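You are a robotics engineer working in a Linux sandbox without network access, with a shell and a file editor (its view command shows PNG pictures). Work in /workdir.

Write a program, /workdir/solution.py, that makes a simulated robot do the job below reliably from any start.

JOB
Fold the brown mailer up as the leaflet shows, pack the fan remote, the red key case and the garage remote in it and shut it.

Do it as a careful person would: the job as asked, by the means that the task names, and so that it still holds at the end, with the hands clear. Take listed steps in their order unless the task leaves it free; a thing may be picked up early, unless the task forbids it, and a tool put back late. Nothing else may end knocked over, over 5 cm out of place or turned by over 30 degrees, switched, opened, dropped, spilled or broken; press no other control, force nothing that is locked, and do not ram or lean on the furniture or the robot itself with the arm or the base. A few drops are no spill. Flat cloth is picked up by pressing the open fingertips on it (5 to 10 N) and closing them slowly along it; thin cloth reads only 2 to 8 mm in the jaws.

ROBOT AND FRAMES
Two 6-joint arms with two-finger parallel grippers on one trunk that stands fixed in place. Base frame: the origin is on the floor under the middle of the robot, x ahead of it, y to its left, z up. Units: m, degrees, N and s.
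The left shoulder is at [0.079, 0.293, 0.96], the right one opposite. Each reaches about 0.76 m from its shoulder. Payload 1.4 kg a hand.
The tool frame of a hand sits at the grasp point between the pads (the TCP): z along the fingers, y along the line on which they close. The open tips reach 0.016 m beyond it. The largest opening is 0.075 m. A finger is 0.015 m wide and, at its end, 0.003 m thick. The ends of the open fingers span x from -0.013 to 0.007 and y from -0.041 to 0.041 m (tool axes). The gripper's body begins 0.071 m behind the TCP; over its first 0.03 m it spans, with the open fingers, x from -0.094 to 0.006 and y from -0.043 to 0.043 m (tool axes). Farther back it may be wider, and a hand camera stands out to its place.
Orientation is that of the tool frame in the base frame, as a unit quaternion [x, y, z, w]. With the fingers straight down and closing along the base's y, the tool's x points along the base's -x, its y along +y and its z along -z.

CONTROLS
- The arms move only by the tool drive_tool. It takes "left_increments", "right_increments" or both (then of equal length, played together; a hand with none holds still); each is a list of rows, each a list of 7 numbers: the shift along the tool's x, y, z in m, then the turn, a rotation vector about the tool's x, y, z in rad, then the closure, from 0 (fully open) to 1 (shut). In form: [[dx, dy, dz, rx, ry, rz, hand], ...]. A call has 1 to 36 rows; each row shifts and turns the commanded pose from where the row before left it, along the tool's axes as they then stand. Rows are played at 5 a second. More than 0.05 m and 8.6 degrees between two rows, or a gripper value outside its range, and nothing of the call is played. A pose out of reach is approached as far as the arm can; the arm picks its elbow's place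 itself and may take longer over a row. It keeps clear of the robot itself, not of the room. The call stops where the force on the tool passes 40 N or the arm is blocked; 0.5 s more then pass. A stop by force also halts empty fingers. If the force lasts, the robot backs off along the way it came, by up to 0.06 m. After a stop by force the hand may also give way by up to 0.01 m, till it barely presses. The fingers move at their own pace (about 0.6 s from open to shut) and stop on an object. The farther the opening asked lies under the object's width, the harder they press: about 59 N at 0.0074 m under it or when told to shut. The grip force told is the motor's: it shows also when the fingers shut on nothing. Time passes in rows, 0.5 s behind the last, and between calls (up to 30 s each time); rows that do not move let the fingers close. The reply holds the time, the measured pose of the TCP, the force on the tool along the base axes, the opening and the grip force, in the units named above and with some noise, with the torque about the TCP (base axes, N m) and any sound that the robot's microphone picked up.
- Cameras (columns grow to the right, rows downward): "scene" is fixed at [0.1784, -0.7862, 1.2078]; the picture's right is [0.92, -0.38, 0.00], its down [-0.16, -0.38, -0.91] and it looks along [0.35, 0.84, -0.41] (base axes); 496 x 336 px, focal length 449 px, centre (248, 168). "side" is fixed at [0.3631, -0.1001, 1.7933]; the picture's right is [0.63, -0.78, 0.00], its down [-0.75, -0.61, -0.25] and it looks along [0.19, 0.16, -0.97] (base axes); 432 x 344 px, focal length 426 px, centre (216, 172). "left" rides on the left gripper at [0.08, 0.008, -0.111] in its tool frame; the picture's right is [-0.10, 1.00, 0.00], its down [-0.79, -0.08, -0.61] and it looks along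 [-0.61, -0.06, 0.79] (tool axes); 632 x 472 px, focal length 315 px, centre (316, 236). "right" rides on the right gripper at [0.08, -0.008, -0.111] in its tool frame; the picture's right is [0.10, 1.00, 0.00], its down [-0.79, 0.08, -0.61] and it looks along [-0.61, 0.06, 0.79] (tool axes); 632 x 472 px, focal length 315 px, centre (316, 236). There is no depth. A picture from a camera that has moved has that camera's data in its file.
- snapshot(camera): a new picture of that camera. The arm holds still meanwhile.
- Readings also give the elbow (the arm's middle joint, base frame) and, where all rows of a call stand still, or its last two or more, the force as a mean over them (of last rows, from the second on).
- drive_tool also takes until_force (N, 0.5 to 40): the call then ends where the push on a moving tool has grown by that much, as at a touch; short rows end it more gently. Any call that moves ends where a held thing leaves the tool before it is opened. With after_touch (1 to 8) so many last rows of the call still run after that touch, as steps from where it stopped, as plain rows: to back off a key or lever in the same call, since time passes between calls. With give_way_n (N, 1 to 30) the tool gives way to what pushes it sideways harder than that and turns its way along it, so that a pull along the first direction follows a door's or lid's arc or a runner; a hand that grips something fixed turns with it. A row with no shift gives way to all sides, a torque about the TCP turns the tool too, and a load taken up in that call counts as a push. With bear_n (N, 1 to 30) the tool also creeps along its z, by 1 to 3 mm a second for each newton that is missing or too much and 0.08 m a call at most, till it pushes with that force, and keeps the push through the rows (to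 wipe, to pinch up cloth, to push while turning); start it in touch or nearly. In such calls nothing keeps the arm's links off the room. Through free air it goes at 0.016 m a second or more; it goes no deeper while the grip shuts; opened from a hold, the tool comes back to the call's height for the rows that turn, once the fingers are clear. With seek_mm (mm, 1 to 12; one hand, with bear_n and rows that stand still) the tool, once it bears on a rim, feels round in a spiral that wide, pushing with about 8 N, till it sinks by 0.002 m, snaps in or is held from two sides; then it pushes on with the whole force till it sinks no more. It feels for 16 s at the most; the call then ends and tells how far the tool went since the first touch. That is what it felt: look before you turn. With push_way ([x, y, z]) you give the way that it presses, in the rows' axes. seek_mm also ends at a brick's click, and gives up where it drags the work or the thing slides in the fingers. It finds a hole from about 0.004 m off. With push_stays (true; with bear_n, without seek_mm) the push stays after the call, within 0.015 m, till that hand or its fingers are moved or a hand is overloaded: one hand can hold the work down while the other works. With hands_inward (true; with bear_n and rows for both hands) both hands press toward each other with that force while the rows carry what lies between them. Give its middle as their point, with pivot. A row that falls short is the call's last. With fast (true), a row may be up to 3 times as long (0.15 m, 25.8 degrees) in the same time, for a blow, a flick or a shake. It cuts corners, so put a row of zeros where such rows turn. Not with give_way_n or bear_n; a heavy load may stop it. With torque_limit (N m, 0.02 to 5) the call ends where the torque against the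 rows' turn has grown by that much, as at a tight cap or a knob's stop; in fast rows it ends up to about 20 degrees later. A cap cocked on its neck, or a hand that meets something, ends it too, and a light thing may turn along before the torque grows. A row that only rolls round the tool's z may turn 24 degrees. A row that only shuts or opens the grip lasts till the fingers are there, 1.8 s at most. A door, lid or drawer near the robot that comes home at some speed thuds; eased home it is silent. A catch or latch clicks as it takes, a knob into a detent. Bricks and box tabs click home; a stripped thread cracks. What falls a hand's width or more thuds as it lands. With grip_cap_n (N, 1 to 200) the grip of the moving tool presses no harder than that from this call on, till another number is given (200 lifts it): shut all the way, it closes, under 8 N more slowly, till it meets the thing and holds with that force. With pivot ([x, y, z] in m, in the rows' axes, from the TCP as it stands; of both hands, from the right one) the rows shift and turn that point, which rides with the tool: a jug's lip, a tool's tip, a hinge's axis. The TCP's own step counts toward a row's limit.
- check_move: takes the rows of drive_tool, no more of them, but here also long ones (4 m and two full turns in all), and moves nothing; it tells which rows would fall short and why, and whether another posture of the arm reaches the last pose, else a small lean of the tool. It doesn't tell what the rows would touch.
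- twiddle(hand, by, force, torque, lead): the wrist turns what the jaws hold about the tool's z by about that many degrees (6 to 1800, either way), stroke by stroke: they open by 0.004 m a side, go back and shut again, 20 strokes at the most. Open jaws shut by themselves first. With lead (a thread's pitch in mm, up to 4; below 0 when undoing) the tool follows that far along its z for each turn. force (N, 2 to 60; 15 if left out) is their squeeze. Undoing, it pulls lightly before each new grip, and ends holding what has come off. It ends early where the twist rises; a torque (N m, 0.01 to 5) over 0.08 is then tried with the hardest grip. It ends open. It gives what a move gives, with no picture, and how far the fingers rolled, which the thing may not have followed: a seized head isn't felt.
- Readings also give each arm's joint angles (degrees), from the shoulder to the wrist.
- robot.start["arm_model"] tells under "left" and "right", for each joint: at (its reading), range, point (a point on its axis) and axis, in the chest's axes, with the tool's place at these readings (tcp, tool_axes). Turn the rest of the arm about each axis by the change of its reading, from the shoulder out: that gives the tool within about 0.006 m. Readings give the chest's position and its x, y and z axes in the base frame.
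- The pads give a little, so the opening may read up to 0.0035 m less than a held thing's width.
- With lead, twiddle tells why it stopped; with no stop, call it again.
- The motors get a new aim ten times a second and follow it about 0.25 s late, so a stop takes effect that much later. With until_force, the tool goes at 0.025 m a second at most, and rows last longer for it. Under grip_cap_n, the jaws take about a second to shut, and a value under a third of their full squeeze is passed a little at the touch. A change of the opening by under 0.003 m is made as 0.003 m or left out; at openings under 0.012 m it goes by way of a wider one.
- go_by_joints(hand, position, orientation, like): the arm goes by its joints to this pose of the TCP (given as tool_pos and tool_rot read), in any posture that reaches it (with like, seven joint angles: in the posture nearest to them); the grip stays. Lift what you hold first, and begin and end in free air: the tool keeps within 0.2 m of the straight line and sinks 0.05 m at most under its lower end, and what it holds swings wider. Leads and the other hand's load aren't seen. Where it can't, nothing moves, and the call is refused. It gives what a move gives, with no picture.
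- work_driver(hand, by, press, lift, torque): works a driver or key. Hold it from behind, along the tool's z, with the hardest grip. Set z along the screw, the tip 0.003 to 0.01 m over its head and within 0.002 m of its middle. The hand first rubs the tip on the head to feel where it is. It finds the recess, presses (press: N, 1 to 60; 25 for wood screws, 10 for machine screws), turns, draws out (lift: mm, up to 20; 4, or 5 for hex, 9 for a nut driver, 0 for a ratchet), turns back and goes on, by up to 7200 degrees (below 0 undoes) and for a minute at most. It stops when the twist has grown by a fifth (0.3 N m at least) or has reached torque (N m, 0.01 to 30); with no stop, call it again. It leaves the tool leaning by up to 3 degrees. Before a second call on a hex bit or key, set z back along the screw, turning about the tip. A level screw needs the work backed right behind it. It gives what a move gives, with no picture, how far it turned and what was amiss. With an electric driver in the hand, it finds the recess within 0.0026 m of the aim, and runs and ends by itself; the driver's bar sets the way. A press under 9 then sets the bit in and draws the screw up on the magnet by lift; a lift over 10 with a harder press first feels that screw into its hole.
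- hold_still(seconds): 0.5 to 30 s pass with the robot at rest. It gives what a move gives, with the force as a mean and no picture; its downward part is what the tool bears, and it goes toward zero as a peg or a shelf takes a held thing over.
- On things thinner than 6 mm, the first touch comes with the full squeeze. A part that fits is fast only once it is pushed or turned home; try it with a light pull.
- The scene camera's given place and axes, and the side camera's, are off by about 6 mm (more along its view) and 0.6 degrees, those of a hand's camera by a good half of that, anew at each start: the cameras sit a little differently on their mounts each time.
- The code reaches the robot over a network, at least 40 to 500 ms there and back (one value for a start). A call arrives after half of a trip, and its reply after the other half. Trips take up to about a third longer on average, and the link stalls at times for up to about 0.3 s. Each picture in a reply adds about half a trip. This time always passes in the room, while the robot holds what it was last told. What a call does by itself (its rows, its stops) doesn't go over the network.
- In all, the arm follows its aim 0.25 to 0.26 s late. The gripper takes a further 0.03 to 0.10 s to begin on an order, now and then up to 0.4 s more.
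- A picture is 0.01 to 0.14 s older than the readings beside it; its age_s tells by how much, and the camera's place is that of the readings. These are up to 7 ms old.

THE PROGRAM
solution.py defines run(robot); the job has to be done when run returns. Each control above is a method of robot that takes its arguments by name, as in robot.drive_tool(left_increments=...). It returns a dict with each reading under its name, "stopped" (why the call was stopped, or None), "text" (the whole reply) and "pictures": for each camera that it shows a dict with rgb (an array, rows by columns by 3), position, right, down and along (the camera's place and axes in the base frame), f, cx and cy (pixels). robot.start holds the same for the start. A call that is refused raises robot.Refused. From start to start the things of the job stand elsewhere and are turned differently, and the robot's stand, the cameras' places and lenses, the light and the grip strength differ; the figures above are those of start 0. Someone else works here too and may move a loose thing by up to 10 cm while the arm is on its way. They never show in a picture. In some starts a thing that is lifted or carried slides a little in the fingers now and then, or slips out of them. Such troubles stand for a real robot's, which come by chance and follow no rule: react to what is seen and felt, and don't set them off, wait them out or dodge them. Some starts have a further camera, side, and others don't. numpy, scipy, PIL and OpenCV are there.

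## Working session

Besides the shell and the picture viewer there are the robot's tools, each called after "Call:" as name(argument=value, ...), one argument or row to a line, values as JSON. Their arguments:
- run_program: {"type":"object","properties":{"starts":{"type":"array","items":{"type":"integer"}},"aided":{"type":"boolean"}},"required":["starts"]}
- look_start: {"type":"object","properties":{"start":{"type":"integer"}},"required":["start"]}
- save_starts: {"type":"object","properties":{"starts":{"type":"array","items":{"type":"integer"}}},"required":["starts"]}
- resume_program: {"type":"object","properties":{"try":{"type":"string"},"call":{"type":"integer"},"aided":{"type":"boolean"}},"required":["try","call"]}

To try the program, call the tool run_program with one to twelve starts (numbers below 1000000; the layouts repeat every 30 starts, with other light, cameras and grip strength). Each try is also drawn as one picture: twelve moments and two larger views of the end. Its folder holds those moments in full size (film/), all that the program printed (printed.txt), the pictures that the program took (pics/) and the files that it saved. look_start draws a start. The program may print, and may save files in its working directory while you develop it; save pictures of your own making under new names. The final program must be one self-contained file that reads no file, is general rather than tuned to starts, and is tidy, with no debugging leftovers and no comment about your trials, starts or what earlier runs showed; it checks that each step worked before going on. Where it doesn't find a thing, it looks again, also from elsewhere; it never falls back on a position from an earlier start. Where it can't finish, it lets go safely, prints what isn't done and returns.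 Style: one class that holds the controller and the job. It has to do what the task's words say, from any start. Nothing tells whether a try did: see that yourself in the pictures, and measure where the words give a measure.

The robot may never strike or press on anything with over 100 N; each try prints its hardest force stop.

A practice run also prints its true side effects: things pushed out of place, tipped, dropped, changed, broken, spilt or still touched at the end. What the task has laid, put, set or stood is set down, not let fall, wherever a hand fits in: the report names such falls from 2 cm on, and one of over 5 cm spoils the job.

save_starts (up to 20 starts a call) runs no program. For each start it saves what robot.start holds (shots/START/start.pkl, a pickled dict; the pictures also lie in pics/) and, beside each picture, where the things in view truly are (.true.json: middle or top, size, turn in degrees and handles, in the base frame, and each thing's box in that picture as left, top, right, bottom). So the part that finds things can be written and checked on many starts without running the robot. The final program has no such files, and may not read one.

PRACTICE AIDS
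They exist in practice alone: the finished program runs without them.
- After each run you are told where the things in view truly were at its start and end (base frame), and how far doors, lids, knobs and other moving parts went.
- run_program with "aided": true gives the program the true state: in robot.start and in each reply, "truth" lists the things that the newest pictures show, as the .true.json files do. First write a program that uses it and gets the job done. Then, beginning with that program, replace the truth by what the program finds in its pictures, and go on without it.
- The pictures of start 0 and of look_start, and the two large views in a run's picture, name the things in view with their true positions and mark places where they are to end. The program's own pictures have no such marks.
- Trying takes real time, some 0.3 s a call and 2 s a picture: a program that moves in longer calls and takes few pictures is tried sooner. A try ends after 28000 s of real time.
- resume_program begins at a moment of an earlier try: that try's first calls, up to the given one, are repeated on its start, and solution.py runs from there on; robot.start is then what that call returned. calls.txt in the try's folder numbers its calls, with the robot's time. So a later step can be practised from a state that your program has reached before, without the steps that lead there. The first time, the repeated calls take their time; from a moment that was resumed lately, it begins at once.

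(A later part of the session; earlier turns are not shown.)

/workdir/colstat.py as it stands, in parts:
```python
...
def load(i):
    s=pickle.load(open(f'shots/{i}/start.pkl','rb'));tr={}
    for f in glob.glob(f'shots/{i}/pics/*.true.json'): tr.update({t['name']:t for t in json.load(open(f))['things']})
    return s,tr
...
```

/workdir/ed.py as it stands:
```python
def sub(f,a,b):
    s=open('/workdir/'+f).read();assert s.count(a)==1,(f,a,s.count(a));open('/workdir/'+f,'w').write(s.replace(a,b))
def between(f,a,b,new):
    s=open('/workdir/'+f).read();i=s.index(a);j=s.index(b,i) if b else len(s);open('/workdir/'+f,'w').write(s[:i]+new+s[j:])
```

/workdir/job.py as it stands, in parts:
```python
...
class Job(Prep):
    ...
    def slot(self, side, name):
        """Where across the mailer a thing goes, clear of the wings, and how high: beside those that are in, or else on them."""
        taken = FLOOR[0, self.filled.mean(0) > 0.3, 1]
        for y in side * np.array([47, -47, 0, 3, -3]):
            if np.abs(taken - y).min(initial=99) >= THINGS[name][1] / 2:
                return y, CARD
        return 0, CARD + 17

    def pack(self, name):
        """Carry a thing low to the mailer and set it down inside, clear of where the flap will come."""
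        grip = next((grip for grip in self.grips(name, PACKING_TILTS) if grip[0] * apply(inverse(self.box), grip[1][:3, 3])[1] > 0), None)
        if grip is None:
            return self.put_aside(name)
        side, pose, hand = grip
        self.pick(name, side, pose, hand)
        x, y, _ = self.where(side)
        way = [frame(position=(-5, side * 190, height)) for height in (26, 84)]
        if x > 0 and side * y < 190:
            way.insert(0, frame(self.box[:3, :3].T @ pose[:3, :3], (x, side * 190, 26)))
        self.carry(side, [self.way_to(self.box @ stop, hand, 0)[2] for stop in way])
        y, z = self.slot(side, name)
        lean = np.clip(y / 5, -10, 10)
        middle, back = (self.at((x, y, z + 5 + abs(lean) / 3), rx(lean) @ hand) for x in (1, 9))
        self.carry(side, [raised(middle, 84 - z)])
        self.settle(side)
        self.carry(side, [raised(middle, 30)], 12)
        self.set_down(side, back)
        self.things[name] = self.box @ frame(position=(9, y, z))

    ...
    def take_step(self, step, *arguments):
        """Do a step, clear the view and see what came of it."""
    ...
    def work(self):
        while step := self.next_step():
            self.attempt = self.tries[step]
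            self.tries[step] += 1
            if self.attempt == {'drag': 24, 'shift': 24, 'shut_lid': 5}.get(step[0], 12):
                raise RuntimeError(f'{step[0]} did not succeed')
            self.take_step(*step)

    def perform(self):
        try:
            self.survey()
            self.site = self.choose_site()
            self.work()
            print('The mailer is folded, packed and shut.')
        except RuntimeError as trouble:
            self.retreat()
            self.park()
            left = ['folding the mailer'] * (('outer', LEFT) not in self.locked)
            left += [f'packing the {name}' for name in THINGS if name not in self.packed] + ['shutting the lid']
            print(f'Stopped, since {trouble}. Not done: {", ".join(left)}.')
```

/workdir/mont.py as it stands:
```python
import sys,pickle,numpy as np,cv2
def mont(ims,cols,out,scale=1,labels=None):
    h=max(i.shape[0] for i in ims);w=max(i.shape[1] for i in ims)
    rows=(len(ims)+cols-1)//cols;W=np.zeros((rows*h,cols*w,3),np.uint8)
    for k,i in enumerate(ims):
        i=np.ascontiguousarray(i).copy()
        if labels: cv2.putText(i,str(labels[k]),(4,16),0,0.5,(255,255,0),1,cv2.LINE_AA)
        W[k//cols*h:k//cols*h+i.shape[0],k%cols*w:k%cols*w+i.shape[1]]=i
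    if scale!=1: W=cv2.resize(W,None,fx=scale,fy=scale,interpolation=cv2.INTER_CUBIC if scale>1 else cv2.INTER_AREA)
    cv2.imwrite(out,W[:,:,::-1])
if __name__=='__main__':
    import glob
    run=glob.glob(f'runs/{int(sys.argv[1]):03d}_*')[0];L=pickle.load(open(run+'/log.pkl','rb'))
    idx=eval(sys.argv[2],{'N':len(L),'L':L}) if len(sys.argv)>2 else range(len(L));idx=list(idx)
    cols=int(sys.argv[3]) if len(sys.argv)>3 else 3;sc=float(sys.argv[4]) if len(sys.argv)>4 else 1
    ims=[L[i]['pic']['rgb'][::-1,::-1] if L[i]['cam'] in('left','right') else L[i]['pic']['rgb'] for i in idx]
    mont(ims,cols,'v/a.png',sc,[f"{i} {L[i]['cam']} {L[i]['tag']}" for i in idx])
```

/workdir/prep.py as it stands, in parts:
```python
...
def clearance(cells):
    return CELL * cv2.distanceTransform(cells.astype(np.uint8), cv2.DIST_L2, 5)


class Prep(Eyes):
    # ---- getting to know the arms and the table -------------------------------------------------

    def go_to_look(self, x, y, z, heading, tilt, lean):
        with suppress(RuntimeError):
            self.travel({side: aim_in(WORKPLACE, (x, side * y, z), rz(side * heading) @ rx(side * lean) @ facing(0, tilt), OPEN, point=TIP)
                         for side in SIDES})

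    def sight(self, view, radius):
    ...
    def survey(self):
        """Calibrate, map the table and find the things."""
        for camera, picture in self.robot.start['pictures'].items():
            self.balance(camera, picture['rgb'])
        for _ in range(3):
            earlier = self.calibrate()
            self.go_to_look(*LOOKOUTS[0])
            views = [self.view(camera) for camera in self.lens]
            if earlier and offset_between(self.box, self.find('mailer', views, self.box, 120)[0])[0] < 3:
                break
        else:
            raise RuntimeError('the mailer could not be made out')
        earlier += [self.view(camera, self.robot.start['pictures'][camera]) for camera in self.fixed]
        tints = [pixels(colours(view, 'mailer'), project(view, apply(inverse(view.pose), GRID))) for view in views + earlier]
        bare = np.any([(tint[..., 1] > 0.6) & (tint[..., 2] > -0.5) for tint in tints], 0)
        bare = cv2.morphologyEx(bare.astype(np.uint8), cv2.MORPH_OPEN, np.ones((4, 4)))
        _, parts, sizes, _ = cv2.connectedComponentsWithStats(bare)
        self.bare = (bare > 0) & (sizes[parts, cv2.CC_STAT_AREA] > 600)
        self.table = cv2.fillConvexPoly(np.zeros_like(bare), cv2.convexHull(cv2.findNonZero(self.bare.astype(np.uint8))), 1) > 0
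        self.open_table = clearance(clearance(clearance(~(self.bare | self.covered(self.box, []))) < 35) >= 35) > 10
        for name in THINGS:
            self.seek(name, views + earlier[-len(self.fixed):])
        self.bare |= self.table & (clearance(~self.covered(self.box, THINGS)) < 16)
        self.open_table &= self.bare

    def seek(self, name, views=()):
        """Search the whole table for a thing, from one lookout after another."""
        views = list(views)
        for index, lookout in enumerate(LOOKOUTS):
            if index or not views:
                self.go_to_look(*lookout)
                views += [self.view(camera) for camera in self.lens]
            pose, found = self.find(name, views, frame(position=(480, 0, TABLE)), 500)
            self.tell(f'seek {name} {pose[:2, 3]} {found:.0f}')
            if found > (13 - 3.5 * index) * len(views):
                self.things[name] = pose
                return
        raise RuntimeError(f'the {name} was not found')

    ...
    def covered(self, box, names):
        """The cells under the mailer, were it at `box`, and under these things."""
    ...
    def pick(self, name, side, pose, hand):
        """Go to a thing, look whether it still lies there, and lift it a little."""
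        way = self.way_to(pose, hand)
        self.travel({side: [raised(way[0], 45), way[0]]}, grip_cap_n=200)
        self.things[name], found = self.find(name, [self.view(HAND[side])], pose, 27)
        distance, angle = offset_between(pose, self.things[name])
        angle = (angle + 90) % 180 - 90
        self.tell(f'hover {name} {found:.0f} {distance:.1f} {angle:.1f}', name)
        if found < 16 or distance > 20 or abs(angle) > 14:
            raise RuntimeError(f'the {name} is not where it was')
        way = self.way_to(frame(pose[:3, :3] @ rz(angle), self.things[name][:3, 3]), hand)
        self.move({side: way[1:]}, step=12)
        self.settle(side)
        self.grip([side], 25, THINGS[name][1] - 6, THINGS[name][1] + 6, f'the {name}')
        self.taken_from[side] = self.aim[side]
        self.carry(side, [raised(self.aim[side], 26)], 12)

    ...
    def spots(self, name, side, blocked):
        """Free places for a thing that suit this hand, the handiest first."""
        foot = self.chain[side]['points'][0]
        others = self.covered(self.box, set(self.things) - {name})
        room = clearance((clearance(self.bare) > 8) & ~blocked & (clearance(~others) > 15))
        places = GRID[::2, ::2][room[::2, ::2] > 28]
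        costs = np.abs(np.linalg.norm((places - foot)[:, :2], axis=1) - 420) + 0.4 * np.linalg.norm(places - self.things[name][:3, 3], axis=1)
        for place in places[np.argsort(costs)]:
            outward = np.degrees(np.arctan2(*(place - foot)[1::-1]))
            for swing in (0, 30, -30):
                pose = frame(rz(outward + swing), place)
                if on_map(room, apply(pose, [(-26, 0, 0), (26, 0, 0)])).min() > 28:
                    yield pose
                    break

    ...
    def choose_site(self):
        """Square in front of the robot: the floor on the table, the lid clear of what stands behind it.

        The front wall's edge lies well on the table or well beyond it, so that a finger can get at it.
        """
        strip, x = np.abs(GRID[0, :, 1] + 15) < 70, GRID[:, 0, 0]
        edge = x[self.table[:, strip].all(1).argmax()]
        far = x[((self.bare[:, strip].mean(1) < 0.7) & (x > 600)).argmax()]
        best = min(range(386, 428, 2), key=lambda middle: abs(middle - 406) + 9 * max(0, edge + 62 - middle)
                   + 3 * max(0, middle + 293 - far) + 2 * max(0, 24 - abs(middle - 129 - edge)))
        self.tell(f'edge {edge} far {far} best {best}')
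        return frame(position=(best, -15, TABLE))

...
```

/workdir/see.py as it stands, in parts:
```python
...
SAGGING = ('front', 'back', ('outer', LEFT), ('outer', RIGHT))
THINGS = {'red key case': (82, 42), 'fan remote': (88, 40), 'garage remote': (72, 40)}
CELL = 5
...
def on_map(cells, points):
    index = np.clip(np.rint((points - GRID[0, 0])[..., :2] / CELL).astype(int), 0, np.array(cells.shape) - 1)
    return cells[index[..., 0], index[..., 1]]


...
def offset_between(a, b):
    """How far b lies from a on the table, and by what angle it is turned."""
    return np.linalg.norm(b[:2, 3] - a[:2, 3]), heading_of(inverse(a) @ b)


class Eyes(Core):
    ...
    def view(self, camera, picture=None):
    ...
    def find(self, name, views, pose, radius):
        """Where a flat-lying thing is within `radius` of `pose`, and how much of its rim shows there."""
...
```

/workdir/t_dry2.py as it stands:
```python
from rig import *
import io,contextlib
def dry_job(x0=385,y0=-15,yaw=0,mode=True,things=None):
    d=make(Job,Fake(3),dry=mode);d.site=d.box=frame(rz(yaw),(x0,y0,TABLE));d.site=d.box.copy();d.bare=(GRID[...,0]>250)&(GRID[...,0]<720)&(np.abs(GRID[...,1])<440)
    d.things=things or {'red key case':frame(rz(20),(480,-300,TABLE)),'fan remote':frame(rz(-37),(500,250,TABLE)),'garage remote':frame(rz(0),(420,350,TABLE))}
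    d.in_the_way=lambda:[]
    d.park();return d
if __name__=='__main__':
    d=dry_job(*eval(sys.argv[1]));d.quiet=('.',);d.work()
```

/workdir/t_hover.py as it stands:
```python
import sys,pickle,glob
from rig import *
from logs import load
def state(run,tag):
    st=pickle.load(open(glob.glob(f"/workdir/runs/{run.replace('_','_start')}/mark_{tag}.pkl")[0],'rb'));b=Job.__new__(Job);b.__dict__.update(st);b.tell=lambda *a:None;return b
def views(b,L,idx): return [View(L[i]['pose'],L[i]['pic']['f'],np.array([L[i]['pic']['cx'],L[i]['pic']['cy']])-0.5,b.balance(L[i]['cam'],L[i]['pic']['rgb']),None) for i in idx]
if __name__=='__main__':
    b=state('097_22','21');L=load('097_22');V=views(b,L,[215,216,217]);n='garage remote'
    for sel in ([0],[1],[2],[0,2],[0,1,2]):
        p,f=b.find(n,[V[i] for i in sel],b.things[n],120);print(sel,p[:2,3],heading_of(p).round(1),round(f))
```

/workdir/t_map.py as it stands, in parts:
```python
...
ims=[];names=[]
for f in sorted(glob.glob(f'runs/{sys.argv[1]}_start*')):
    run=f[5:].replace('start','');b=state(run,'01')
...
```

View /workdir/v/a.png

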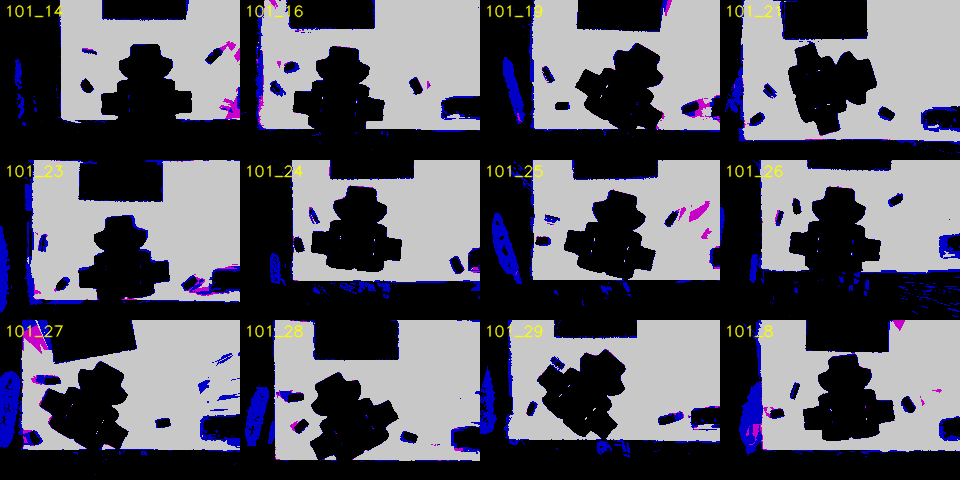

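```bash
cd /workdir && python - <<'EOF'
from ed import *
sub('prep.py',"""bare = np.any([(tint[..., 1] > 0.6) & (tint[..., 2] > -0.5) for tint in tints], 0)""","""bare = np.sum([(tint[..., 1] > 0.6) & (tint[..., 2] > -0.5) for tint in tints], 0) >= 3""")
sub('prep.py',"""        self.open_table = clearance(clearance(clearance(~(self.bare | self.covered(self.box, []))) < 35) >= 35) > 10
""","""        bulky = clearance(self.table & ~self.bare & ~self.covered(self.box, [])) >= 35
        self.open_table = (clearance(self.table) > 10) & (clearance(~bulky) > 45)
""")
sub('prep.py',"if found > (13 - 3.5 * index) * len(views):","if found > (13 * len(views), 9.5 * len(views), 25)[index]:")
sub('prep.py',"""        for place in places[np.argsort(costs)]:""","""        costs += 3 * np.maximum(0, 75 - on_map(clearance(self.table), places))
        for place in places[np.argsort(costs)]:""")
sub('job.py',"for y in side * np.array([47, -47, 0, 3, -3]):","for y in side * np.array([49, -49, 0, 3, -3]):")
sub('job.py',"(self.at((x, y, z + 5 + abs(lean) / 3)","(self.at((x, y - 3.5 * side, z + 5 + abs(lean) / 3)")
EOF
cat > t_sv.py <<'EOF'
"offline: survey's map + seek on logged pictures; hover scores"
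from t_hover import *
from mont import mont
from multiprocessing import Pool
def one(a):
    run,noside=a;b=state(run,'01');old=dict(b.things);L=load(run);idx=[i for i,e in enumerate(L) if e['tag']=='' and not(noside and e['cam']=='side')]
    if noside: b.fixed=['scene'];b.lens.pop('side')
    nf=len(b.fixed);view=b.view;get=lambda i:view(L[i]['cam'],L[i]['pic']);rest=idx[nf+22:];log=[]
    class R: start=dict(pictures={L[i]['cam']:L[i]['pic'] for i in idx[:nf]})
    def v(c,p=None):
        if p: return view(c,p)
        if not rest: raise RuntimeError('more')
        return get(rest.pop(0))
    b.robot=R;b.view=v;b.go_to_look=lambda *a:None;b.calibrate=lambda:[get(i) for i in idx[nf:nf+22]];b.tell=lambda t,*a:log.append(t.split()[-1])
    try: b.survey()
    except RuntimeError as e: log.append(str(e))
    site=b.choose_site()
    print(run,log,[round(offset_between(old[n],b.things[n])[0]) for n in THINGS],site[0,3],b.site[0,3])
    return np.ascontiguousarray(np.dstack([b.bare*160+b.open_table*90,b.bare*160+b.open_table*90,b.table*120]).astype(np.uint8)[::-1,::-1])
if __name__=='__main__':
    R=[f[5:].replace('start','') for f in sorted(glob.glob(f'runs/{sys.argv[1]}_start*'))];mont(Pool(2).map(one,[(r,int(sys.argv[2])) for r in R]),4,'v/a.png',1,R)
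EOF
python t_sv.py 101 0; python - <<'EOF'
from t_hover import *
b=state('101_14','01');L=load('101_14');n='fan remote'
for v in views(b,L,[28,36,44,52]):
    p,f=b.find(n,[v],b.things[n],27);print(offset_between(b.things[n],p),f)
EOF
```

```text
101_14 ['164', '184', '166', '404'] [1, 2, 1] 404.0 394.0
101_16 ['161', '125', '147', '408'] [1, 3, 2] 408.0 406.0
101_23 ['0', '4', '4', 'the red key case was not found', '386'] [0, 0, 0] 386.0 406.0
101_24 ['183', '209', '126', '400'] [0, 2, 1] 400.0 390.0
101_29 ['169', '162', '123', '404'] [1, 2, 2] 404.0 394.0
101_8 ['160', '233', '152', '406'] [0, 1, 1] 406.0 406.0
101_19 ['117', '188', '173', '412'] [1, 1, 2] 412.0 406.0
101_21 ['139', '125', '168', '406'] [1, 0, 2] 406.0 406.0
101_25 ['172', '204', '147', '406'] [1, 1, 1] 406.0 394.0
101_26 ['256', '135', '195', '408'] [0, 1, 2] 408.0 406.0
101_27 ['211', '149', '2', 'more', '386'] [0, 2, 0] 386.0 406.0
101_28 ['173', '133', '189', '406'] [1, 6, 1] 406.0 406.0
(np.float64(7.1945547067515205), np.float64(-0.9843994125076877)) 14.391352
(np.float64(8.344484219643682), np.float64(-0.33680159971212853)) 15.341777
(np.float64(7.16947564413239), np.float64(-0.6133426491383535)) 15.401819
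(np.float64(5.78824733180259), np.float64(-1.504317252233397)) 20.366705
```

View /workdir/v/a.png

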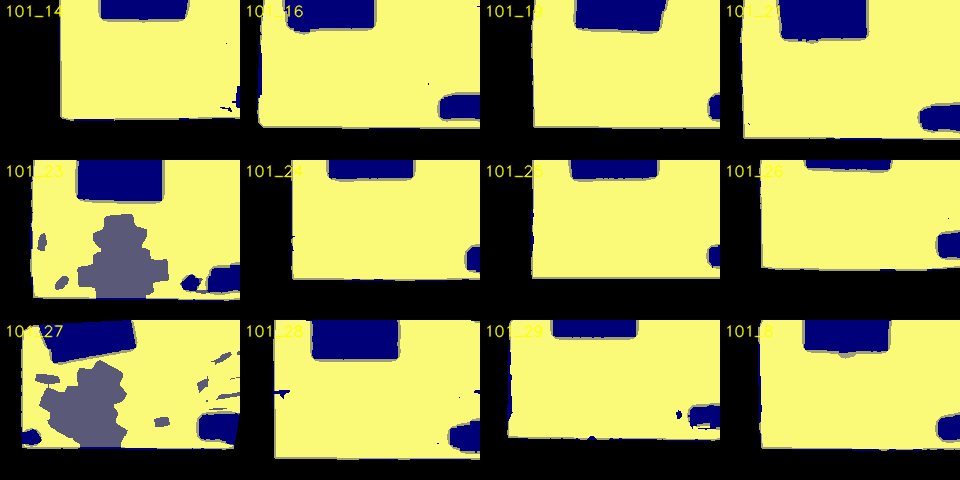

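```bash
cd /workdir && python - <<'EOF'
from ed import *
between('prep.py',"        bare = np.sum([(tint","        for name in THINGS:\n            self.seek","""        votes = np.sum([(tint[..., 1] > 0.6) & (tint[..., 2] > -0.5) for tint in tints], 0)
        self.bare = large_patches(votes >= 3)
        corners = cv2.convexHull(cv2.findNonZero(self.bare.astype(np.uint8)))
        self.table = cv2.fillConvexPoly(np.zeros(votes.shape, np.uint8), corners, 1) > 0
        bulky = clearance(self.table & ~large_patches(votes > 0) & ~self.covered(self.box, [])) >= 35
        self.open_table = (clearance(self.table) > 10) & (clearance(~bulky) > 45)
""")
sub('prep.py',"""        self.open_table &= self.bare
""","""        self.open_table &= self.bare | large_patches(votes > 0)
""")
sub('prep.py',"""class Prep(Eyes):""","""def large_patches(cells):
    cells = cv2.morphologyEx(cells.astype(np.uint8), cv2.MORPH_OPEN, np.ones((4, 4)))
    _, parts, sizes, _ = cv2.connectedComponentsWithStats(cells)
    return (cells > 0) & (sizes[parts, cv2.CC_STAT_AREA] > 600)


class Prep(Eyes):""")
sub('prep.py',"edge + 62 - middle","edge + 53 - middle")
sub('prep.py',"middle + 293 - far) + 2 * max(0, 24 - abs(middle - 129 - edge))","middle + 288 - far) + 2 * max(0, 24 - abs(middle - 120 - edge))")
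sub('prep.py',"if found < 16 or","if found < 11 or")
EOF
python t_sv.py 101 0; python t_sv.py 101 1;  python t_sv.py 100 1; python t_dry2.py "(405,-15,0)" | grep -c WARN; python build.py /tmp/s.py; python -m pyflakes /tmp/s.py 2>&1 | head
```

```text
101_19 ['117', '188', '173', '406'] [1, 1, 2] 406.0 406.0
101_21 ['139', '125', '168', '406'] [1, 0, 2] 406.0 406.0
101_25 ['172', '204', '147', '400'] [1, 1, 1] 400.0 394.0
101_26 ['256', '135', '195', '406'] [0, 1, 2] 406.0 406.0
101_27 ['211', '149', '129', '406'] [0, 2, 2] 406.0 406.0
101_28 ['173', '133', '189', '406'] [1, 6, 1] 406.0 406.0
101_19 ['60', '94', '107', '406'] [1, 1, 2] 406.0 406.0
101_21 ['57', '74', '93', '406'] [1, 0, 2] 406.0 406.0
101_25 ['99', '95', '76', '400'] [1, 12, 1] 400.0 394.0
101_26 ['169', '77', '120', '406'] [0, 1, 3] 406.0 406.0
101_27 ['124', '76', '69', '406'] [0, 13, 1] 406.0 406.0
101_28 ['115', '83', '113', '406'] [1, 6, 1] 406.0 406.0
100_14 ['92', '86', '96', '396'] [2, 2, 2] 396.0 394.0
100_17 ['47', 'more', '386'] [0, 0, 0] 386.0 406.0
100_18 ['131', '108', '107', '386'] [1, 3, 3] 386.0 390.0
100_20 ['139', '141', '80', '386'] [1, 4, 1] 386.0 390.0
100_7 ['107', '70', '67', '406'] [2, 1, 1] 406.0 406.0
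100_8 ['114', '132', '93', '406'] [0, 3, 2] 406.0 406.0
100_10 ['118', '53', '88', '406'] [2, 2, 2] 406.0 406.0
100_11 ['85', '68', '94', '406'] [3, 3, 2] 406.0 406.0
100_4 ['115', '112', '100', '400'] [1, 2, 2] 400.0 400.0
100_6 ['100', '76', '102', '390'] [1, 2, 2] 390.0 394.0
0
1652 lines, longest 145
python3.13: No module named pyflakes
```

```bash
cd /workdir && PYTHONUNBUFFERED=1 python t_sv.py 101 1 | grep '_23\|_14\|_16\|_24\|_29\|_8 '; python - <<'EOF'
from ed import *
sub('job.py',"""            self.take_step(*step)
""","""            self.take_step(*step)
""")
sub('job.py',"""            print('The mailer is folded, packed and shut.')""","""            print(f'The mailer is folded, packed and shut, after {self.tries.total()} steps.')""")
EOF
python build.py && mkdir -p old/c15b && cp core.py see.py prep.py job.py rig.py solution.py old/c15b/
```

```text
101_14 ['89', '90', '97', '396'] [2, 2, 3] 396.0 394.0
101_16 ['100', '79', '66', '406'] [6, 2, 1] 406.0 406.0
101_23 ['68', '50', '77', '91', '406'] [12, 2, 1] 406.0 406.0
101_24 ['115', '140', '61', '390'] [1, 4, 1] 390.0 390.0
101_29 ['119', '68', '86', '396'] [2, 1, 1] 396.0 394.0
101_8 ['114', '139', '95', '406'] [0, 3, 2] 406.0 406.0
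1652 lines, longest 145
```

Call:
run_program(
  starts=[61,62,63,64,65,71,72,73,74,77,80,82],
)

```text
start 61: the program ran to its end; ended at 1495 s after 750 calls; force stops 0; side effects: none; picture: runs/102_start61/film.png
truly, at the start (base frame, m): brown mailer middle [0.377, -0.056, 0.741], turned -107.0 degrees; fan remote middle [0.597, 0.233, 0.748], turned 32.0 degrees; brown mailer inside top [0.381, -0.057, 0.743], turned -107.0 degrees; red key case middle [0.495, -0.349, 0.748], turned 28.0 degrees; garage remote middle [0.407, 0.297, 0.748], turned -54.0 degrees; brown mailer right outer wall middle [0.341, -0.176, 0.741], turned to -0.0 degrees (shut 90.0, open 0.0); brown mailer right wall top middle [0.332, -0.209, 0.741], turned to 0.0 degrees (shut 90.0, open 0.0); brown mailer right inner wall middle [0.322, -0.242, 0.741], turned to 0.0 degrees (shut 90.0, open 0.0); brown mailer right back ear middle [0.429, -0.193, 0.741], turned to 0.0 degrees (shut 90.0, open 0.0); brown mailer right front ear middle [0.258, -0.142, 0.741], turned to -0.0 degrees (shut 90.0, open 0.0); brown mailer left inner wall middle [0.432, 0.13, 0.741], turned to 0.0 degrees (shut 90.0, open 0.0); brown mailer left front ear middle [0.325, 0.081, 0.741], turned to -0.0 degrees (shut 90.0, open 0.0); brown mailer left wall top middle [0.422, 0.097, 0.741], turned to 0.0 degrees (shut 90.0, open 0.0); brown mailer left outer wall middle [0.413, 0.064, 0.741], turned to -0.0 degrees (shut 90.0, open 0.0); brown mailer back wall middle [0.464, -0.082, 0.741], turned to -0.0 degrees (shut 90.0, open 0.0); brown mailer front wall middle [0.291, -0.03, 0.741], turned to 0.0 degrees (shut 90.0, open 0.0)
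truly, at the end (base frame, m): brown mailer middle [0.405, -0.022, 0.741], turned -87.0 degrees; brown mailer right wall top middle [0.409, -0.112, 0.805], turned to 89.6 degrees (shut 90.0, open 0.0); brown mailer left wall top middle [0.401, 0.068, 0.805], turned to 90.0 degrees (shut 90.0, open 0.0); brown mailer right outer wall middle [0.409, -0.116, 0.773], turned to 89.6 degrees (shut 90.0, open 0.0); brown mailer left front ear middle [0.368, 0.066, 0.772], turned to 89.5 degrees (shut 90.0, open 0.0); brown mailer right lid wing middle [0.409, -0.104, 0.779], turned to 89.5 degrees (shut 90.0, open 0.0); brown mailer right inner wall middle [0.409, -0.109, 0.774], turned to 89.8 degrees (shut 90.0, open 0.0); brown mailer left outer wall middle [0.401, 0.071, 0.773], turned to 89.6 degrees (shut 90.0, open 0.0); brown mailer left lid wing middle [0.402, 0.06, 0.779], turned to 89.1 degrees (shut 90.0, open 0.0); brown mailer left inner wall middle [0.401, 0.064, 0.774], turned to 89.3 degrees (shut 90.0, open 0.0); brown mailer lid middle [0.405, -0.022, 0.802], turned to 91.1 degrees (shut 90.0, open 0.0); brown mailer front wall middle [0.345, -0.025, 0.773], turned to 89.2 degrees (shut 90.0, open 0.0); brown mailer tuck flap middle [0.348, -0.025, 0.772], turned to 88.5 degrees (shut 90.0, open 0.0); brown mailer back wall middle [0.463, -0.02, 0.773], turned to 91.2 degrees (shut 90.0, open 0.0); pod dome middle [0.46, -0.53, 0.756], turned -90.0 degrees; pod dome middle [0.532, -0.53, 0.756], turned -90.0 degrees
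truly, parts that move: brown mailer right outer wall turns from 90 (shut) to 0 (open) degrees: -0 at the start, -0.1 to 95.1 on the way, 89.6 at the end; brown mailer right wall top turns from 90 (shut) to 0 (open) degrees: 0 at the start, -1.2 to 94.2 on the way, 89.6 at the end; brown mailer right inner wall turns from 90 (shut) to 0 (open) degrees: 0 at the start, 0 to 137 on the way, 89.8 at the end; brown mailer right back ear turns from 90 (shut) to 0 (open) degrees: 0 at the start, 0 to 153.6 on the way, 89.5 at the end; brown mailer right front ear turns from 90 (shut) to 0 (open) degrees: -0 at the start, -0 to 158.4 on the way, 89.5 at the end; brown mailer left inner wall turns from 90 (shut) to 0 (open) degrees: 0 at the start, 0 to 135.8 on the way, 89.3 at the end; brown mailer left front ear turns from 90 (shut) to 0 (open) degrees: -0 at the start, -0 to 164.3 on the way, 89.5 at the end; brown mailer left wall top turns from 90 (shut) to 0 (open) degrees: 0 at the start, -1.6 to 94.4 on the way, 90 at the end
pack: a thing slipped out of the fingers
The mailer is folded, packed and shut, after 27 steps.

start 62: the program ran to its end; ended at 1385 s after 862 calls; force stops 0; side effects: none; picture: runs/102_start62/film.png
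truly, at the start (base frame, m): brown mailer middle [0.418, 0.037, 0.741], turned -116.0 degrees; fan remote middle [0.595, 0.36, 0.748], turned 66.0 degrees; brown mailer inside top [0.421, 0.035, 0.743], turned -116.0 degrees; red key case middle [0.55, -0.234, 0.748], turned 81.0 degrees; garage remote middle [0.407, 0.302, 0.748], turned 24.0 degrees; brown mailer right wall top middle [0.348, -0.107, 0.741], turned to 0.0 degrees (shut 90.0, open 0.0); brown mailer right inner wall middle [0.333, -0.138, 0.741], turned to 0.0 degrees (shut 90.0, open 0.0); brown mailer right outer wall middle [0.363, -0.075, 0.741], turned to -0.0 degrees (shut 90.0, open 0.0); brown mailer right front ear middle [0.287, -0.029, 0.741], turned to -0.0 degrees (shut 90.0, open 0.0); brown mailer left front ear middle [0.388, 0.181, 0.741], turned to -0.0 degrees (shut 90.0, open 0.0); brown mailer right back ear middle [0.447, -0.106, 0.741], turned to 0.0 degrees (shut 90.0, open 0.0); brown mailer front wall middle [0.336, 0.076, 0.741], turned to 0.0 degrees (shut 90.0, open 0.0); brown mailer left wall top middle [0.487, 0.181, 0.741], turned to 0.0 degrees (shut 90.0, open 0.0); brown mailer left outer wall middle [0.472, 0.15, 0.741], turned to -0.0 degrees (shut 90.0, open 0.0); brown mailer left inner wall middle [0.502, 0.212, 0.741], turned to 0.0 degrees (shut 90.0, open 0.0); brown mailer back wall middle [0.499, -0.002, 0.741], turned to -0.0 degrees (shut 90.0, open 0.0)
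truly, at the end (base frame, m): brown mailer middle [0.418, -0.021, 0.741], turned -88.0 degrees; brown mailer right wall top middle [0.421, -0.112, 0.805], turned to 89.6 degrees (shut 90.0, open 0.0); brown mailer right outer wall middle [0.421, -0.115, 0.773], turned to 89.6 degrees (shut 90.0, open 0.0); brown mailer right lid wing middle [0.421, -0.104, 0.779], turned to 89.1 degrees (shut 90.0, open 0.0); brown mailer right inner wall middle [0.421, -0.108, 0.774], turned to 89.8 degrees (shut 90.0, open 0.0); brown mailer left wall top middle [0.416, 0.069, 0.805], turned to 90.4 degrees (shut 90.0, open 0.0); brown mailer left front ear middle [0.382, 0.068, 0.772], turned to 89.6 degrees (shut 90.0, open 0.0); brown mailer left outer wall middle [0.415, 0.072, 0.773], turned to 89.6 degrees (shut 90.0, open 0.0); brown mailer left lid wing middle [0.416, 0.061, 0.779], turned to 89.1 degrees (shut 90.0, open 0.0); brown mailer left inner wall middle [0.416, 0.065, 0.773], turned to 89.0 degrees (shut 90.0, open 0.0); brown mailer lid middle [0.419, -0.021, 0.802], turned to 91.1 degrees (shut 90.0, open 0.0); brown mailer front wall middle [0.359, -0.023, 0.773], turned to 89.2 degrees (shut 90.0, open 0.0); brown mailer tuck flap middle [0.362, -0.023, 0.772], turned to 88.5 degrees (shut 90.0, open 0.0); brown mailer back wall middle [0.477, -0.02, 0.773], turned to 91.2 degrees (shut 90.0, open 0.0); pod dome middle [0.51, -0.43, 0.756], turned -90.0 degrees; pod dome middle [0.582, -0.43, 0.756], turned -90.0 degrees
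truly, parts that move: brown mailer right wall top turns from 90 (shut) to 0 (open) degrees: 0 at the start, -1.1 to 94.1 on the way, 89.6 at the end; brown mailer right inner wall turns from 90 (shut) to 0 (open) degrees: 0 at the start, 0 to 133.8 on the way, 89.8 at the end; brown mailer right outer wall turns from 90 (shut) to 0 (open) degrees: -0 at the start, -0.3 to 97.7 on the way, 89.6 at the end; brown mailer right front ear turns from 90 (shut) to 0 (open) degrees: -0 at the start, -0 to 161.7 on the way, 89.5 at the end; brown mailer left front ear turns from 90 (shut) to 0 (open) degrees: -0 at the start, -0 to 172 on the way, 89.6 at the end; brown mailer right back ear turns from 90 (shut) to 0 (open) degrees: 0 at the start, -0.1 to 158.2 on the way, 89.5 at the end; brown mailer front wall turns from 90 (shut) to 0 (open) degrees: 0 at the start, 0 to 101.5 on the way, 89.2 at the end; brown mailer left wall top turns from 90 (shut) to 0 (open) degrees: 0 at the start, -2.5 to 94.1 on the way, 90.4 at the end
put_aside: the garage remote is not where it was
The mailer is folded, packed and shut, after 31 steps.

start 63: the program ran to its end; ended at 1383 s after 713 calls; force stops 0; side effects: none; picture: runs/102_start63/film.png
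truly, at the start (base frame, m): brown mailer middle [0.422, -0.046, 0.741], turned -88.0 degrees; fan remote middle [0.529, 0.18, 0.748], turned -78.0 degrees; brown mailer inside top [0.426, -0.046, 0.743], turned -88.0 degrees; red key case middle [0.342, -0.4, 0.748], turned 69.0 degrees; garage remote middle [0.316, 0.246, 0.748], turned 164.0 degrees; brown mailer left front ear middle [0.328, 0.067, 0.741], turned to -0.0 degrees (shut 90.0, open 0.0); brown mailer left wall top middle [0.416, 0.114, 0.741], turned to 0.0 degrees (shut 90.0, open 0.0); brown mailer left inner wall middle [0.415, 0.148, 0.741], turned to 0.0 degrees (shut 90.0, open 0.0); brown mailer left outer wall middle [0.417, 0.079, 0.741], turned to -0.0 degrees (shut 90.0, open 0.0); brown mailer right front ear middle [0.337, -0.165, 0.741], turned to -0.0 degrees (shut 90.0, open 0.0); brown mailer front wall middle [0.332, -0.049, 0.741], turned to 0.0 degrees (shut 90.0, open 0.0); brown mailer right outer wall middle [0.427, -0.171, 0.741], turned to -0.0 degrees (shut 90.0, open 0.0); brown mailer right wall top middle [0.428, -0.206, 0.741], turned to 0.0 degrees (shut 90.0, open 0.0); brown mailer left back ear middle [0.507, 0.074, 0.741], turned to 0.0 degrees (shut 90.0, open 0.0); brown mailer right inner wall middle [0.429, -0.24, 0.741], turned to 0.0 degrees (shut 90.0, open 0.0); brown mailer right back ear middle [0.515, -0.159, 0.741], turned to 0.0 degrees (shut 90.0, open 0.0)
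truly, at the end (base frame, m): brown mailer middle [0.416, -0.022, 0.741], turned -88.0 degrees; brown mailer right wall top middle [0.42, -0.112, 0.804], turned to 91.1 degrees (shut 90.0, open 0.0); brown mailer right outer wall middle [0.42, -0.116, 0.773], turned to 89.6 degrees (shut 90.0, open 0.0); brown mailer right lid wing middle [0.42, -0.104, 0.779], turned to 89.1 degrees (shut 90.0, open 0.0); brown mailer right inner wall middle [0.42, -0.108, 0.773], turned to 88.2 degrees (shut 90.0, open 0.0); brown mailer left wall top middle [0.412, 0.068, 0.805], turned to 90.3 degrees (shut 90.0, open 0.0); brown mailer left front ear middle [0.379, 0.067, 0.772], turned to 89.5 degrees (shut 90.0, open 0.0); brown mailer left outer wall middle [0.412, 0.071, 0.773], turned to 89.6 degrees (shut 90.0, open 0.0); brown mailer left lid wing middle [0.413, 0.06, 0.779], turned to 89.0 degrees (shut 90.0, open 0.0); brown mailer left inner wall middle [0.413, 0.064, 0.773], turned to 89.1 degrees (shut 90.0, open 0.0); brown mailer lid middle [0.416, -0.022, 0.802], turned to 91.1 degrees (shut 90.0, open 0.0); brown mailer front wall middle [0.357, -0.024, 0.773], turned to 89.2 degrees (shut 90.0, open 0.0); brown mailer tuck flap middle [0.36, -0.024, 0.772], turned to 88.5 degrees (shut 90.0, open 0.0); brown mailer back wall middle [0.474, -0.02, 0.773], turned to 91.2 degrees (shut 90.0, open 0.0); pod dome middle [0.46, -0.58, 0.756], turned -90.0 degrees; pod dome middle [0.532, -0.58, 0.756], turned -90.0 degrees
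truly, parts that move: brown mailer left front ear turns from 90 (shut) to 0 (open) degrees: -0 at the start, -0 to 168.9 on the way, 89.5 at the end; brown mailer left wall top turns from 90 (shut) to 0 (open) degrees: 0 at the start, -5.2 to 94.1 on the way, 90.3 at the end; brown mailer left inner wall turns from 90 (shut) to 0 (open) degrees: 0 at the start, 0 to 134.8 on the way, 89.1 at the end; brown mailer left outer wall turns from 90 (shut) to 0 (open) degrees: -0 at the start, -1.7 to 95 on the way, 89.6 at the end; brown mailer right front ear turns from 90 (shut) to 0 (open) degrees: -0 at the start, -0 to 159.7 on the way, 89.5 at the end; brown mailer front wall turns from 90 (shut) to 0 (open) degrees: 0 at the start, 0 to 103.4 on the way, 89.2 at the end; brown mailer right outer wall turns from 90 (shut) to 0 (open) degrees: -0 at the start, -1.1 to 97 on the way, 89.6 at the end; brown mailer right wall top turns from 90 (shut) to 0 (open) degrees: 0 at the start, -5 to 94.9 on the way, 91.1 at the end
pack: the red key case is not where it was
The mailer is folded, packed and shut, after 25 steps.

start 64: the program ran to its end; ended at 1255 s after 726 calls; force stops 0; side effects: none; picture: runs/102_start64/film.png
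truly, at the start (base frame, m): brown mailer middle [0.433, 0.038, 0.741], turned -64.0 degrees; fan remote middle [0.602, 0.289, 0.748], turned 44.0 degrees; brown mailer inside top [0.437, 0.04, 0.743], turned -64.0 degrees; red key case middle [0.399, -0.391, 0.748], turned 100.0 degrees; garage remote middle [0.377, 0.347, 0.748], turned -155.0 degrees; brown mailer right front ear middle [0.405, -0.105, 0.741], turned to -0.0 degrees (shut 90.0, open 0.0); brown mailer front wall middle [0.352, -0.001, 0.741], turned to 0.0 degrees (shut 90.0, open 0.0); brown mailer left inner wall middle [0.348, 0.213, 0.741], turned to 0.0 degrees (shut 90.0, open 0.0); brown mailer left wall top middle [0.363, 0.182, 0.741], turned to 0.0 degrees (shut 90.0, open 0.0); brown mailer right outer wall middle [0.489, -0.074, 0.741], turned to -0.0 degrees (shut 90.0, open 0.0); brown mailer left outer wall middle [0.378, 0.151, 0.741], turned to -0.0 degrees (shut 90.0, open 0.0); brown mailer right wall top middle [0.504, -0.105, 0.741], turned to 0.0 degrees (shut 90.0, open 0.0); brown mailer left front ear middle [0.302, 0.103, 0.741], turned to -0.0 degrees (shut 90.0, open 0.0); brown mailer right inner wall middle [0.519, -0.136, 0.741], turned to 0.0 degrees (shut 90.0, open 0.0); brown mailer left back ear middle [0.462, 0.182, 0.741], turned to 0.0 degrees (shut 90.0, open 0.0); brown mailer right back ear middle [0.565, -0.027, 0.741], turned to 0.0 degrees (shut 90.0, open 0.0)
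truly, at the end (base frame, m): brown mailer middle [0.405, -0.023, 0.741], turned -88.0 degrees; brown mailer right wall top middle [0.409, -0.113, 0.804], turned to 90.5 degrees (shut 90.0, open 0.0); brown mailer left wall top middle [0.401, 0.067, 0.804], turned to 90.8 degrees (shut 90.0, open 0.0); brown mailer right outer wall middle [0.409, -0.116, 0.773], turned to 89.6 degrees (shut 90.0, open 0.0); brown mailer right lid wing middle [0.409, -0.105, 0.779], turned to 89.1 degrees (shut 90.0, open 0.0); brown mailer right inner wall middle [0.408, -0.109, 0.773], turned to 88.8 degrees (shut 90.0, open 0.0); brown mailer left front ear middle [0.368, 0.066, 0.772], turned to 89.5 degrees (shut 90.0, open 0.0); brown mailer left outer wall middle [0.401, 0.07, 0.773], turned to 89.6 degrees (shut 90.0, open 0.0); brown mailer left lid wing middle [0.402, 0.059, 0.779], turned to 89.1 degrees (shut 90.0, open 0.0); brown mailer left inner wall middle [0.401, 0.063, 0.773], turned to 88.6 degrees (shut 90.0, open 0.0); brown mailer lid middle [0.405, -0.023, 0.802], turned to 91.1 degrees (shut 90.0, open 0.0); brown mailer front wall middle [0.346, -0.025, 0.773], turned to 89.2 degrees (shut 90.0, open 0.0); brown mailer tuck flap middle [0.349, -0.025, 0.772], turned to 88.5 degrees (shut 90.0, open 0.0); brown mailer back wall middle [0.463, -0.021, 0.773], turned to 91.2 degrees (shut 90.0, open 0.0); pod dome middle [0.51, -0.48, 0.756], turned -90.0 degrees; pod dome middle [0.582, -0.48, 0.756], turned -90.0 degrees
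truly, parts that move: brown mailer right front ear turns from 90 (shut) to 0 (open) degrees: -0 at the start, -0 to 160.5 on the way, 89.5 at the end; brown mailer front wall turns from 90 (shut) to 0 (open) degrees: 0 at the start, 0 to 102.5 on the way, 89.2 at the end; brown mailer left inner wall turns from 90 (shut) to 0 (open) degrees: 0 at the start, 0 to 135.6 on the way, 88.6 at the end; brown mailer left wall top turns from 90 (shut) to 0 (open) degrees: 0 at the start, -3.6 to 94.3 on the way, 90.8 at the end; brown mailer right outer wall turns from 90 (shut) to 0 (open) degrees: -0 at the start, -0 to 96.2 on the way, 89.6 at the end; brown mailer left outer wall turns from 90 (shut) to 0 (open) degrees: -0 at the start, -0.3 to 95.6 on the way, 89.6 at the end; brown mailer right wall top turns from 90 (shut) to 0 (open) degrees: 0 at the start, -1.7 to 94.1 on the way, 90.5 at the end; brown mailer left front ear turns from 90 (shut) to 0 (open) degrees: -0 at the start, -0 to 170.1 on the way, 89.5 at the end
roll_side: the front and back walls do not stand upright
The mailer is folded, packed and shut, after 26 steps.

start 65: the program ran to its end; ended at 1417 s after 727 calls; force stops 0; side effects: none; picture: runs/102_start65/film.png
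truly, at the start (base frame, m): brown mailer middle [0.387, -0.088, 0.741], turned -112.0 degrees; fan remote middle [0.568, 0.229, 0.748], turned -137.0 degrees; brown mailer inside top [0.391, -0.09, 0.743], turned -112.0 degrees; red key case middle [0.405, -0.42, 0.748], turned -159.0 degrees; garage remote middle [0.333, 0.183, 0.748], turned -112.0 degrees; brown mailer right outer wall middle [0.34, -0.204, 0.741], turned to -0.0 degrees (shut 90.0, open 0.0); brown mailer right wall top middle [0.327, -0.236, 0.741], turned to 0.0 degrees (shut 90.0, open 0.0); brown mailer right inner wall middle [0.314, -0.268, 0.741], turned to 0.0 degrees (shut 90.0, open 0.0); brown mailer left front ear middle [0.349, 0.053, 0.741], turned to -0.0 degrees (shut 90.0, open 0.0); brown mailer right front ear middle [0.261, -0.162, 0.741], turned to -0.0 degrees (shut 90.0, open 0.0); brown mailer right back ear middle [0.426, -0.23, 0.741], turned to 0.0 degrees (shut 90.0, open 0.0); brown mailer left wall top middle [0.448, 0.06, 0.741], turned to 0.0 degrees (shut 90.0, open 0.0); brown mailer left inner wall middle [0.461, 0.091, 0.741], turned to 0.0 degrees (shut 90.0, open 0.0); brown mailer left outer wall middle [0.435, 0.027, 0.741], turned to -0.0 degrees (shut 90.0, open 0.0); brown mailer front wall middle [0.304, -0.054, 0.741], turned to 0.0 degrees (shut 90.0, open 0.0); brown mailer back wall middle [0.471, -0.123, 0.741], turned to -0.0 degrees (shut 90.0, open 0.0)
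truly, at the end (base frame, m): brown mailer middle [0.405, -0.014, 0.741], turned -85.0 degrees; brown mailer right wall top middle [0.413, -0.104, 0.804], turned to 90.5 degrees (shut 90.0, open 0.0); brown mailer left wall top middle [0.397, 0.076, 0.804], turned to 90.7 degrees (shut 90.0, open 0.0); brown mailer right outer wall middle [0.414, -0.107, 0.773], turned to 89.6 degrees (shut 90.0, open 0.0); brown mailer right lid wing middle [0.413, -0.096, 0.779], turned to 89.1 degrees (shut 90.0, open 0.0); brown mailer right inner wall middle [0.413, -0.1, 0.773], turned to 88.8 degrees (shut 90.0, open 0.0); brown mailer left outer wall middle [0.397, 0.079, 0.773], turned to 89.6 degrees (shut 90.0, open 0.0); brown mailer left inner wall middle [0.398, 0.072, 0.773], turned to 88.7 degrees (shut 90.0, open 0.0); brown mailer left lid wing middle [0.399, 0.067, 0.779], turned to 91.6 degrees (shut 90.0, open 0.0); brown mailer front wall middle [0.346, -0.02, 0.773], turned to 89.2 degrees (shut 90.0, open 0.0); brown mailer tuck flap middle [0.349, -0.019, 0.772], turned to 88.5 degrees (shut 90.0, open 0.0); brown mailer lid middle [0.406, -0.014, 0.802], turned to 91.1 degrees (shut 90.0, open 0.0); brown mailer back wall middle [0.463, -0.009, 0.773], turned to 91.2 degrees (shut 90.0, open 0.0); pod dome middle [0.46, -0.58, 0.756], turned -90.0 degrees; pod dome middle [0.532, -0.58, 0.756], turned -90.0 degrees
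truly, parts that move: brown mailer right outer wall turns from 90 (shut) to 0 (open) degrees: -0 at the start, -0.2 to 96.9 on the way, 89.6 at the end; brown mailer right wall top turns from 90 (shut) to 0 (open) degrees: 0 at the start, -1.6 to 94.2 on the way, 90.5 at the end; brown mailer right inner wall turns from 90 (shut) to 0 (open) degrees: 0 at the start, 0 to 136 on the way, 88.8 at the end; brown mailer left front ear turns from 90 (shut) to 0 (open) degrees: -0 at the start, -0 to 172 on the way, 89.5 at the end; brown mailer right front ear turns from 90 (shut) to 0 (open) degrees: -0 at the start, -0 to 164.5 on the way, 89.5 at the end; brown mailer right back ear turns from 90 (shut) to 0 (open) degrees: 0 at the start, 0 to 155.5 on the way, 89.5 at the end; brown mailer left wall top turns from 90 (shut) to 0 (open) degrees: 0 at the start, -1 to 94.8 on the way, 90.7 at the end; brown mailer left inner wall turns from 90 (shut) to 0 (open) degrees: 0 at the start, 0 to 136.5 on the way, 88.7 at the end
The mailer is folded, packed and shut, after 25 steps.

start 71: the program ran to its end; ended at 1308 s after 742 calls; force stops 0; side effects: none; picture: runs/102_start71/film.png
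truly, at the start (base frame, m): brown mailer middle [0.425, 0.019, 0.741], turned -101.0 degrees; fan remote middle [0.589, 0.26, 0.748], turned 102.0 degrees; brown mailer inside top [0.429, 0.019, 0.743], turned -101.0 degrees; red key case middle [0.462, -0.346, 0.748], turned -118.0 degrees; garage remote middle [0.43, 0.344, 0.748], turned -129.0 degrees; brown mailer right front ear middle [0.315, -0.077, 0.741], turned to -0.0 degrees (shut 90.0, open 0.0); brown mailer right outer wall middle [0.401, -0.103, 0.741], turned to -0.0 degrees (shut 90.0, open 0.0); brown mailer right wall top middle [0.394, -0.137, 0.741], turned to 0.0 degrees (shut 90.0, open 0.0); brown mailer front wall middle [0.337, 0.037, 0.741], turned to 0.0 degrees (shut 90.0, open 0.0); brown mailer right inner wall middle [0.387, -0.171, 0.741], turned to 0.0 degrees (shut 90.0, open 0.0); brown mailer right back ear middle [0.49, -0.112, 0.741], turned to 0.0 degrees (shut 90.0, open 0.0); brown mailer left front ear middle [0.361, 0.151, 0.741], turned to -0.0 degrees (shut 90.0, open 0.0); brown mailer back wall middle [0.514, 0.002, 0.741], turned to -0.0 degrees (shut 90.0, open 0.0); brown mailer left outer wall middle [0.45, 0.142, 0.741], turned to -0.0 degrees (shut 90.0, open 0.0); brown mailer right lid wing middle [0.581, -0.119, 0.741], turned to 0.0 degrees (shut 90.0, open 0.0); brown mailer left inner wall middle [0.463, 0.21, 0.741], turned to 0.0 degrees (shut 90.0, open 0.0)
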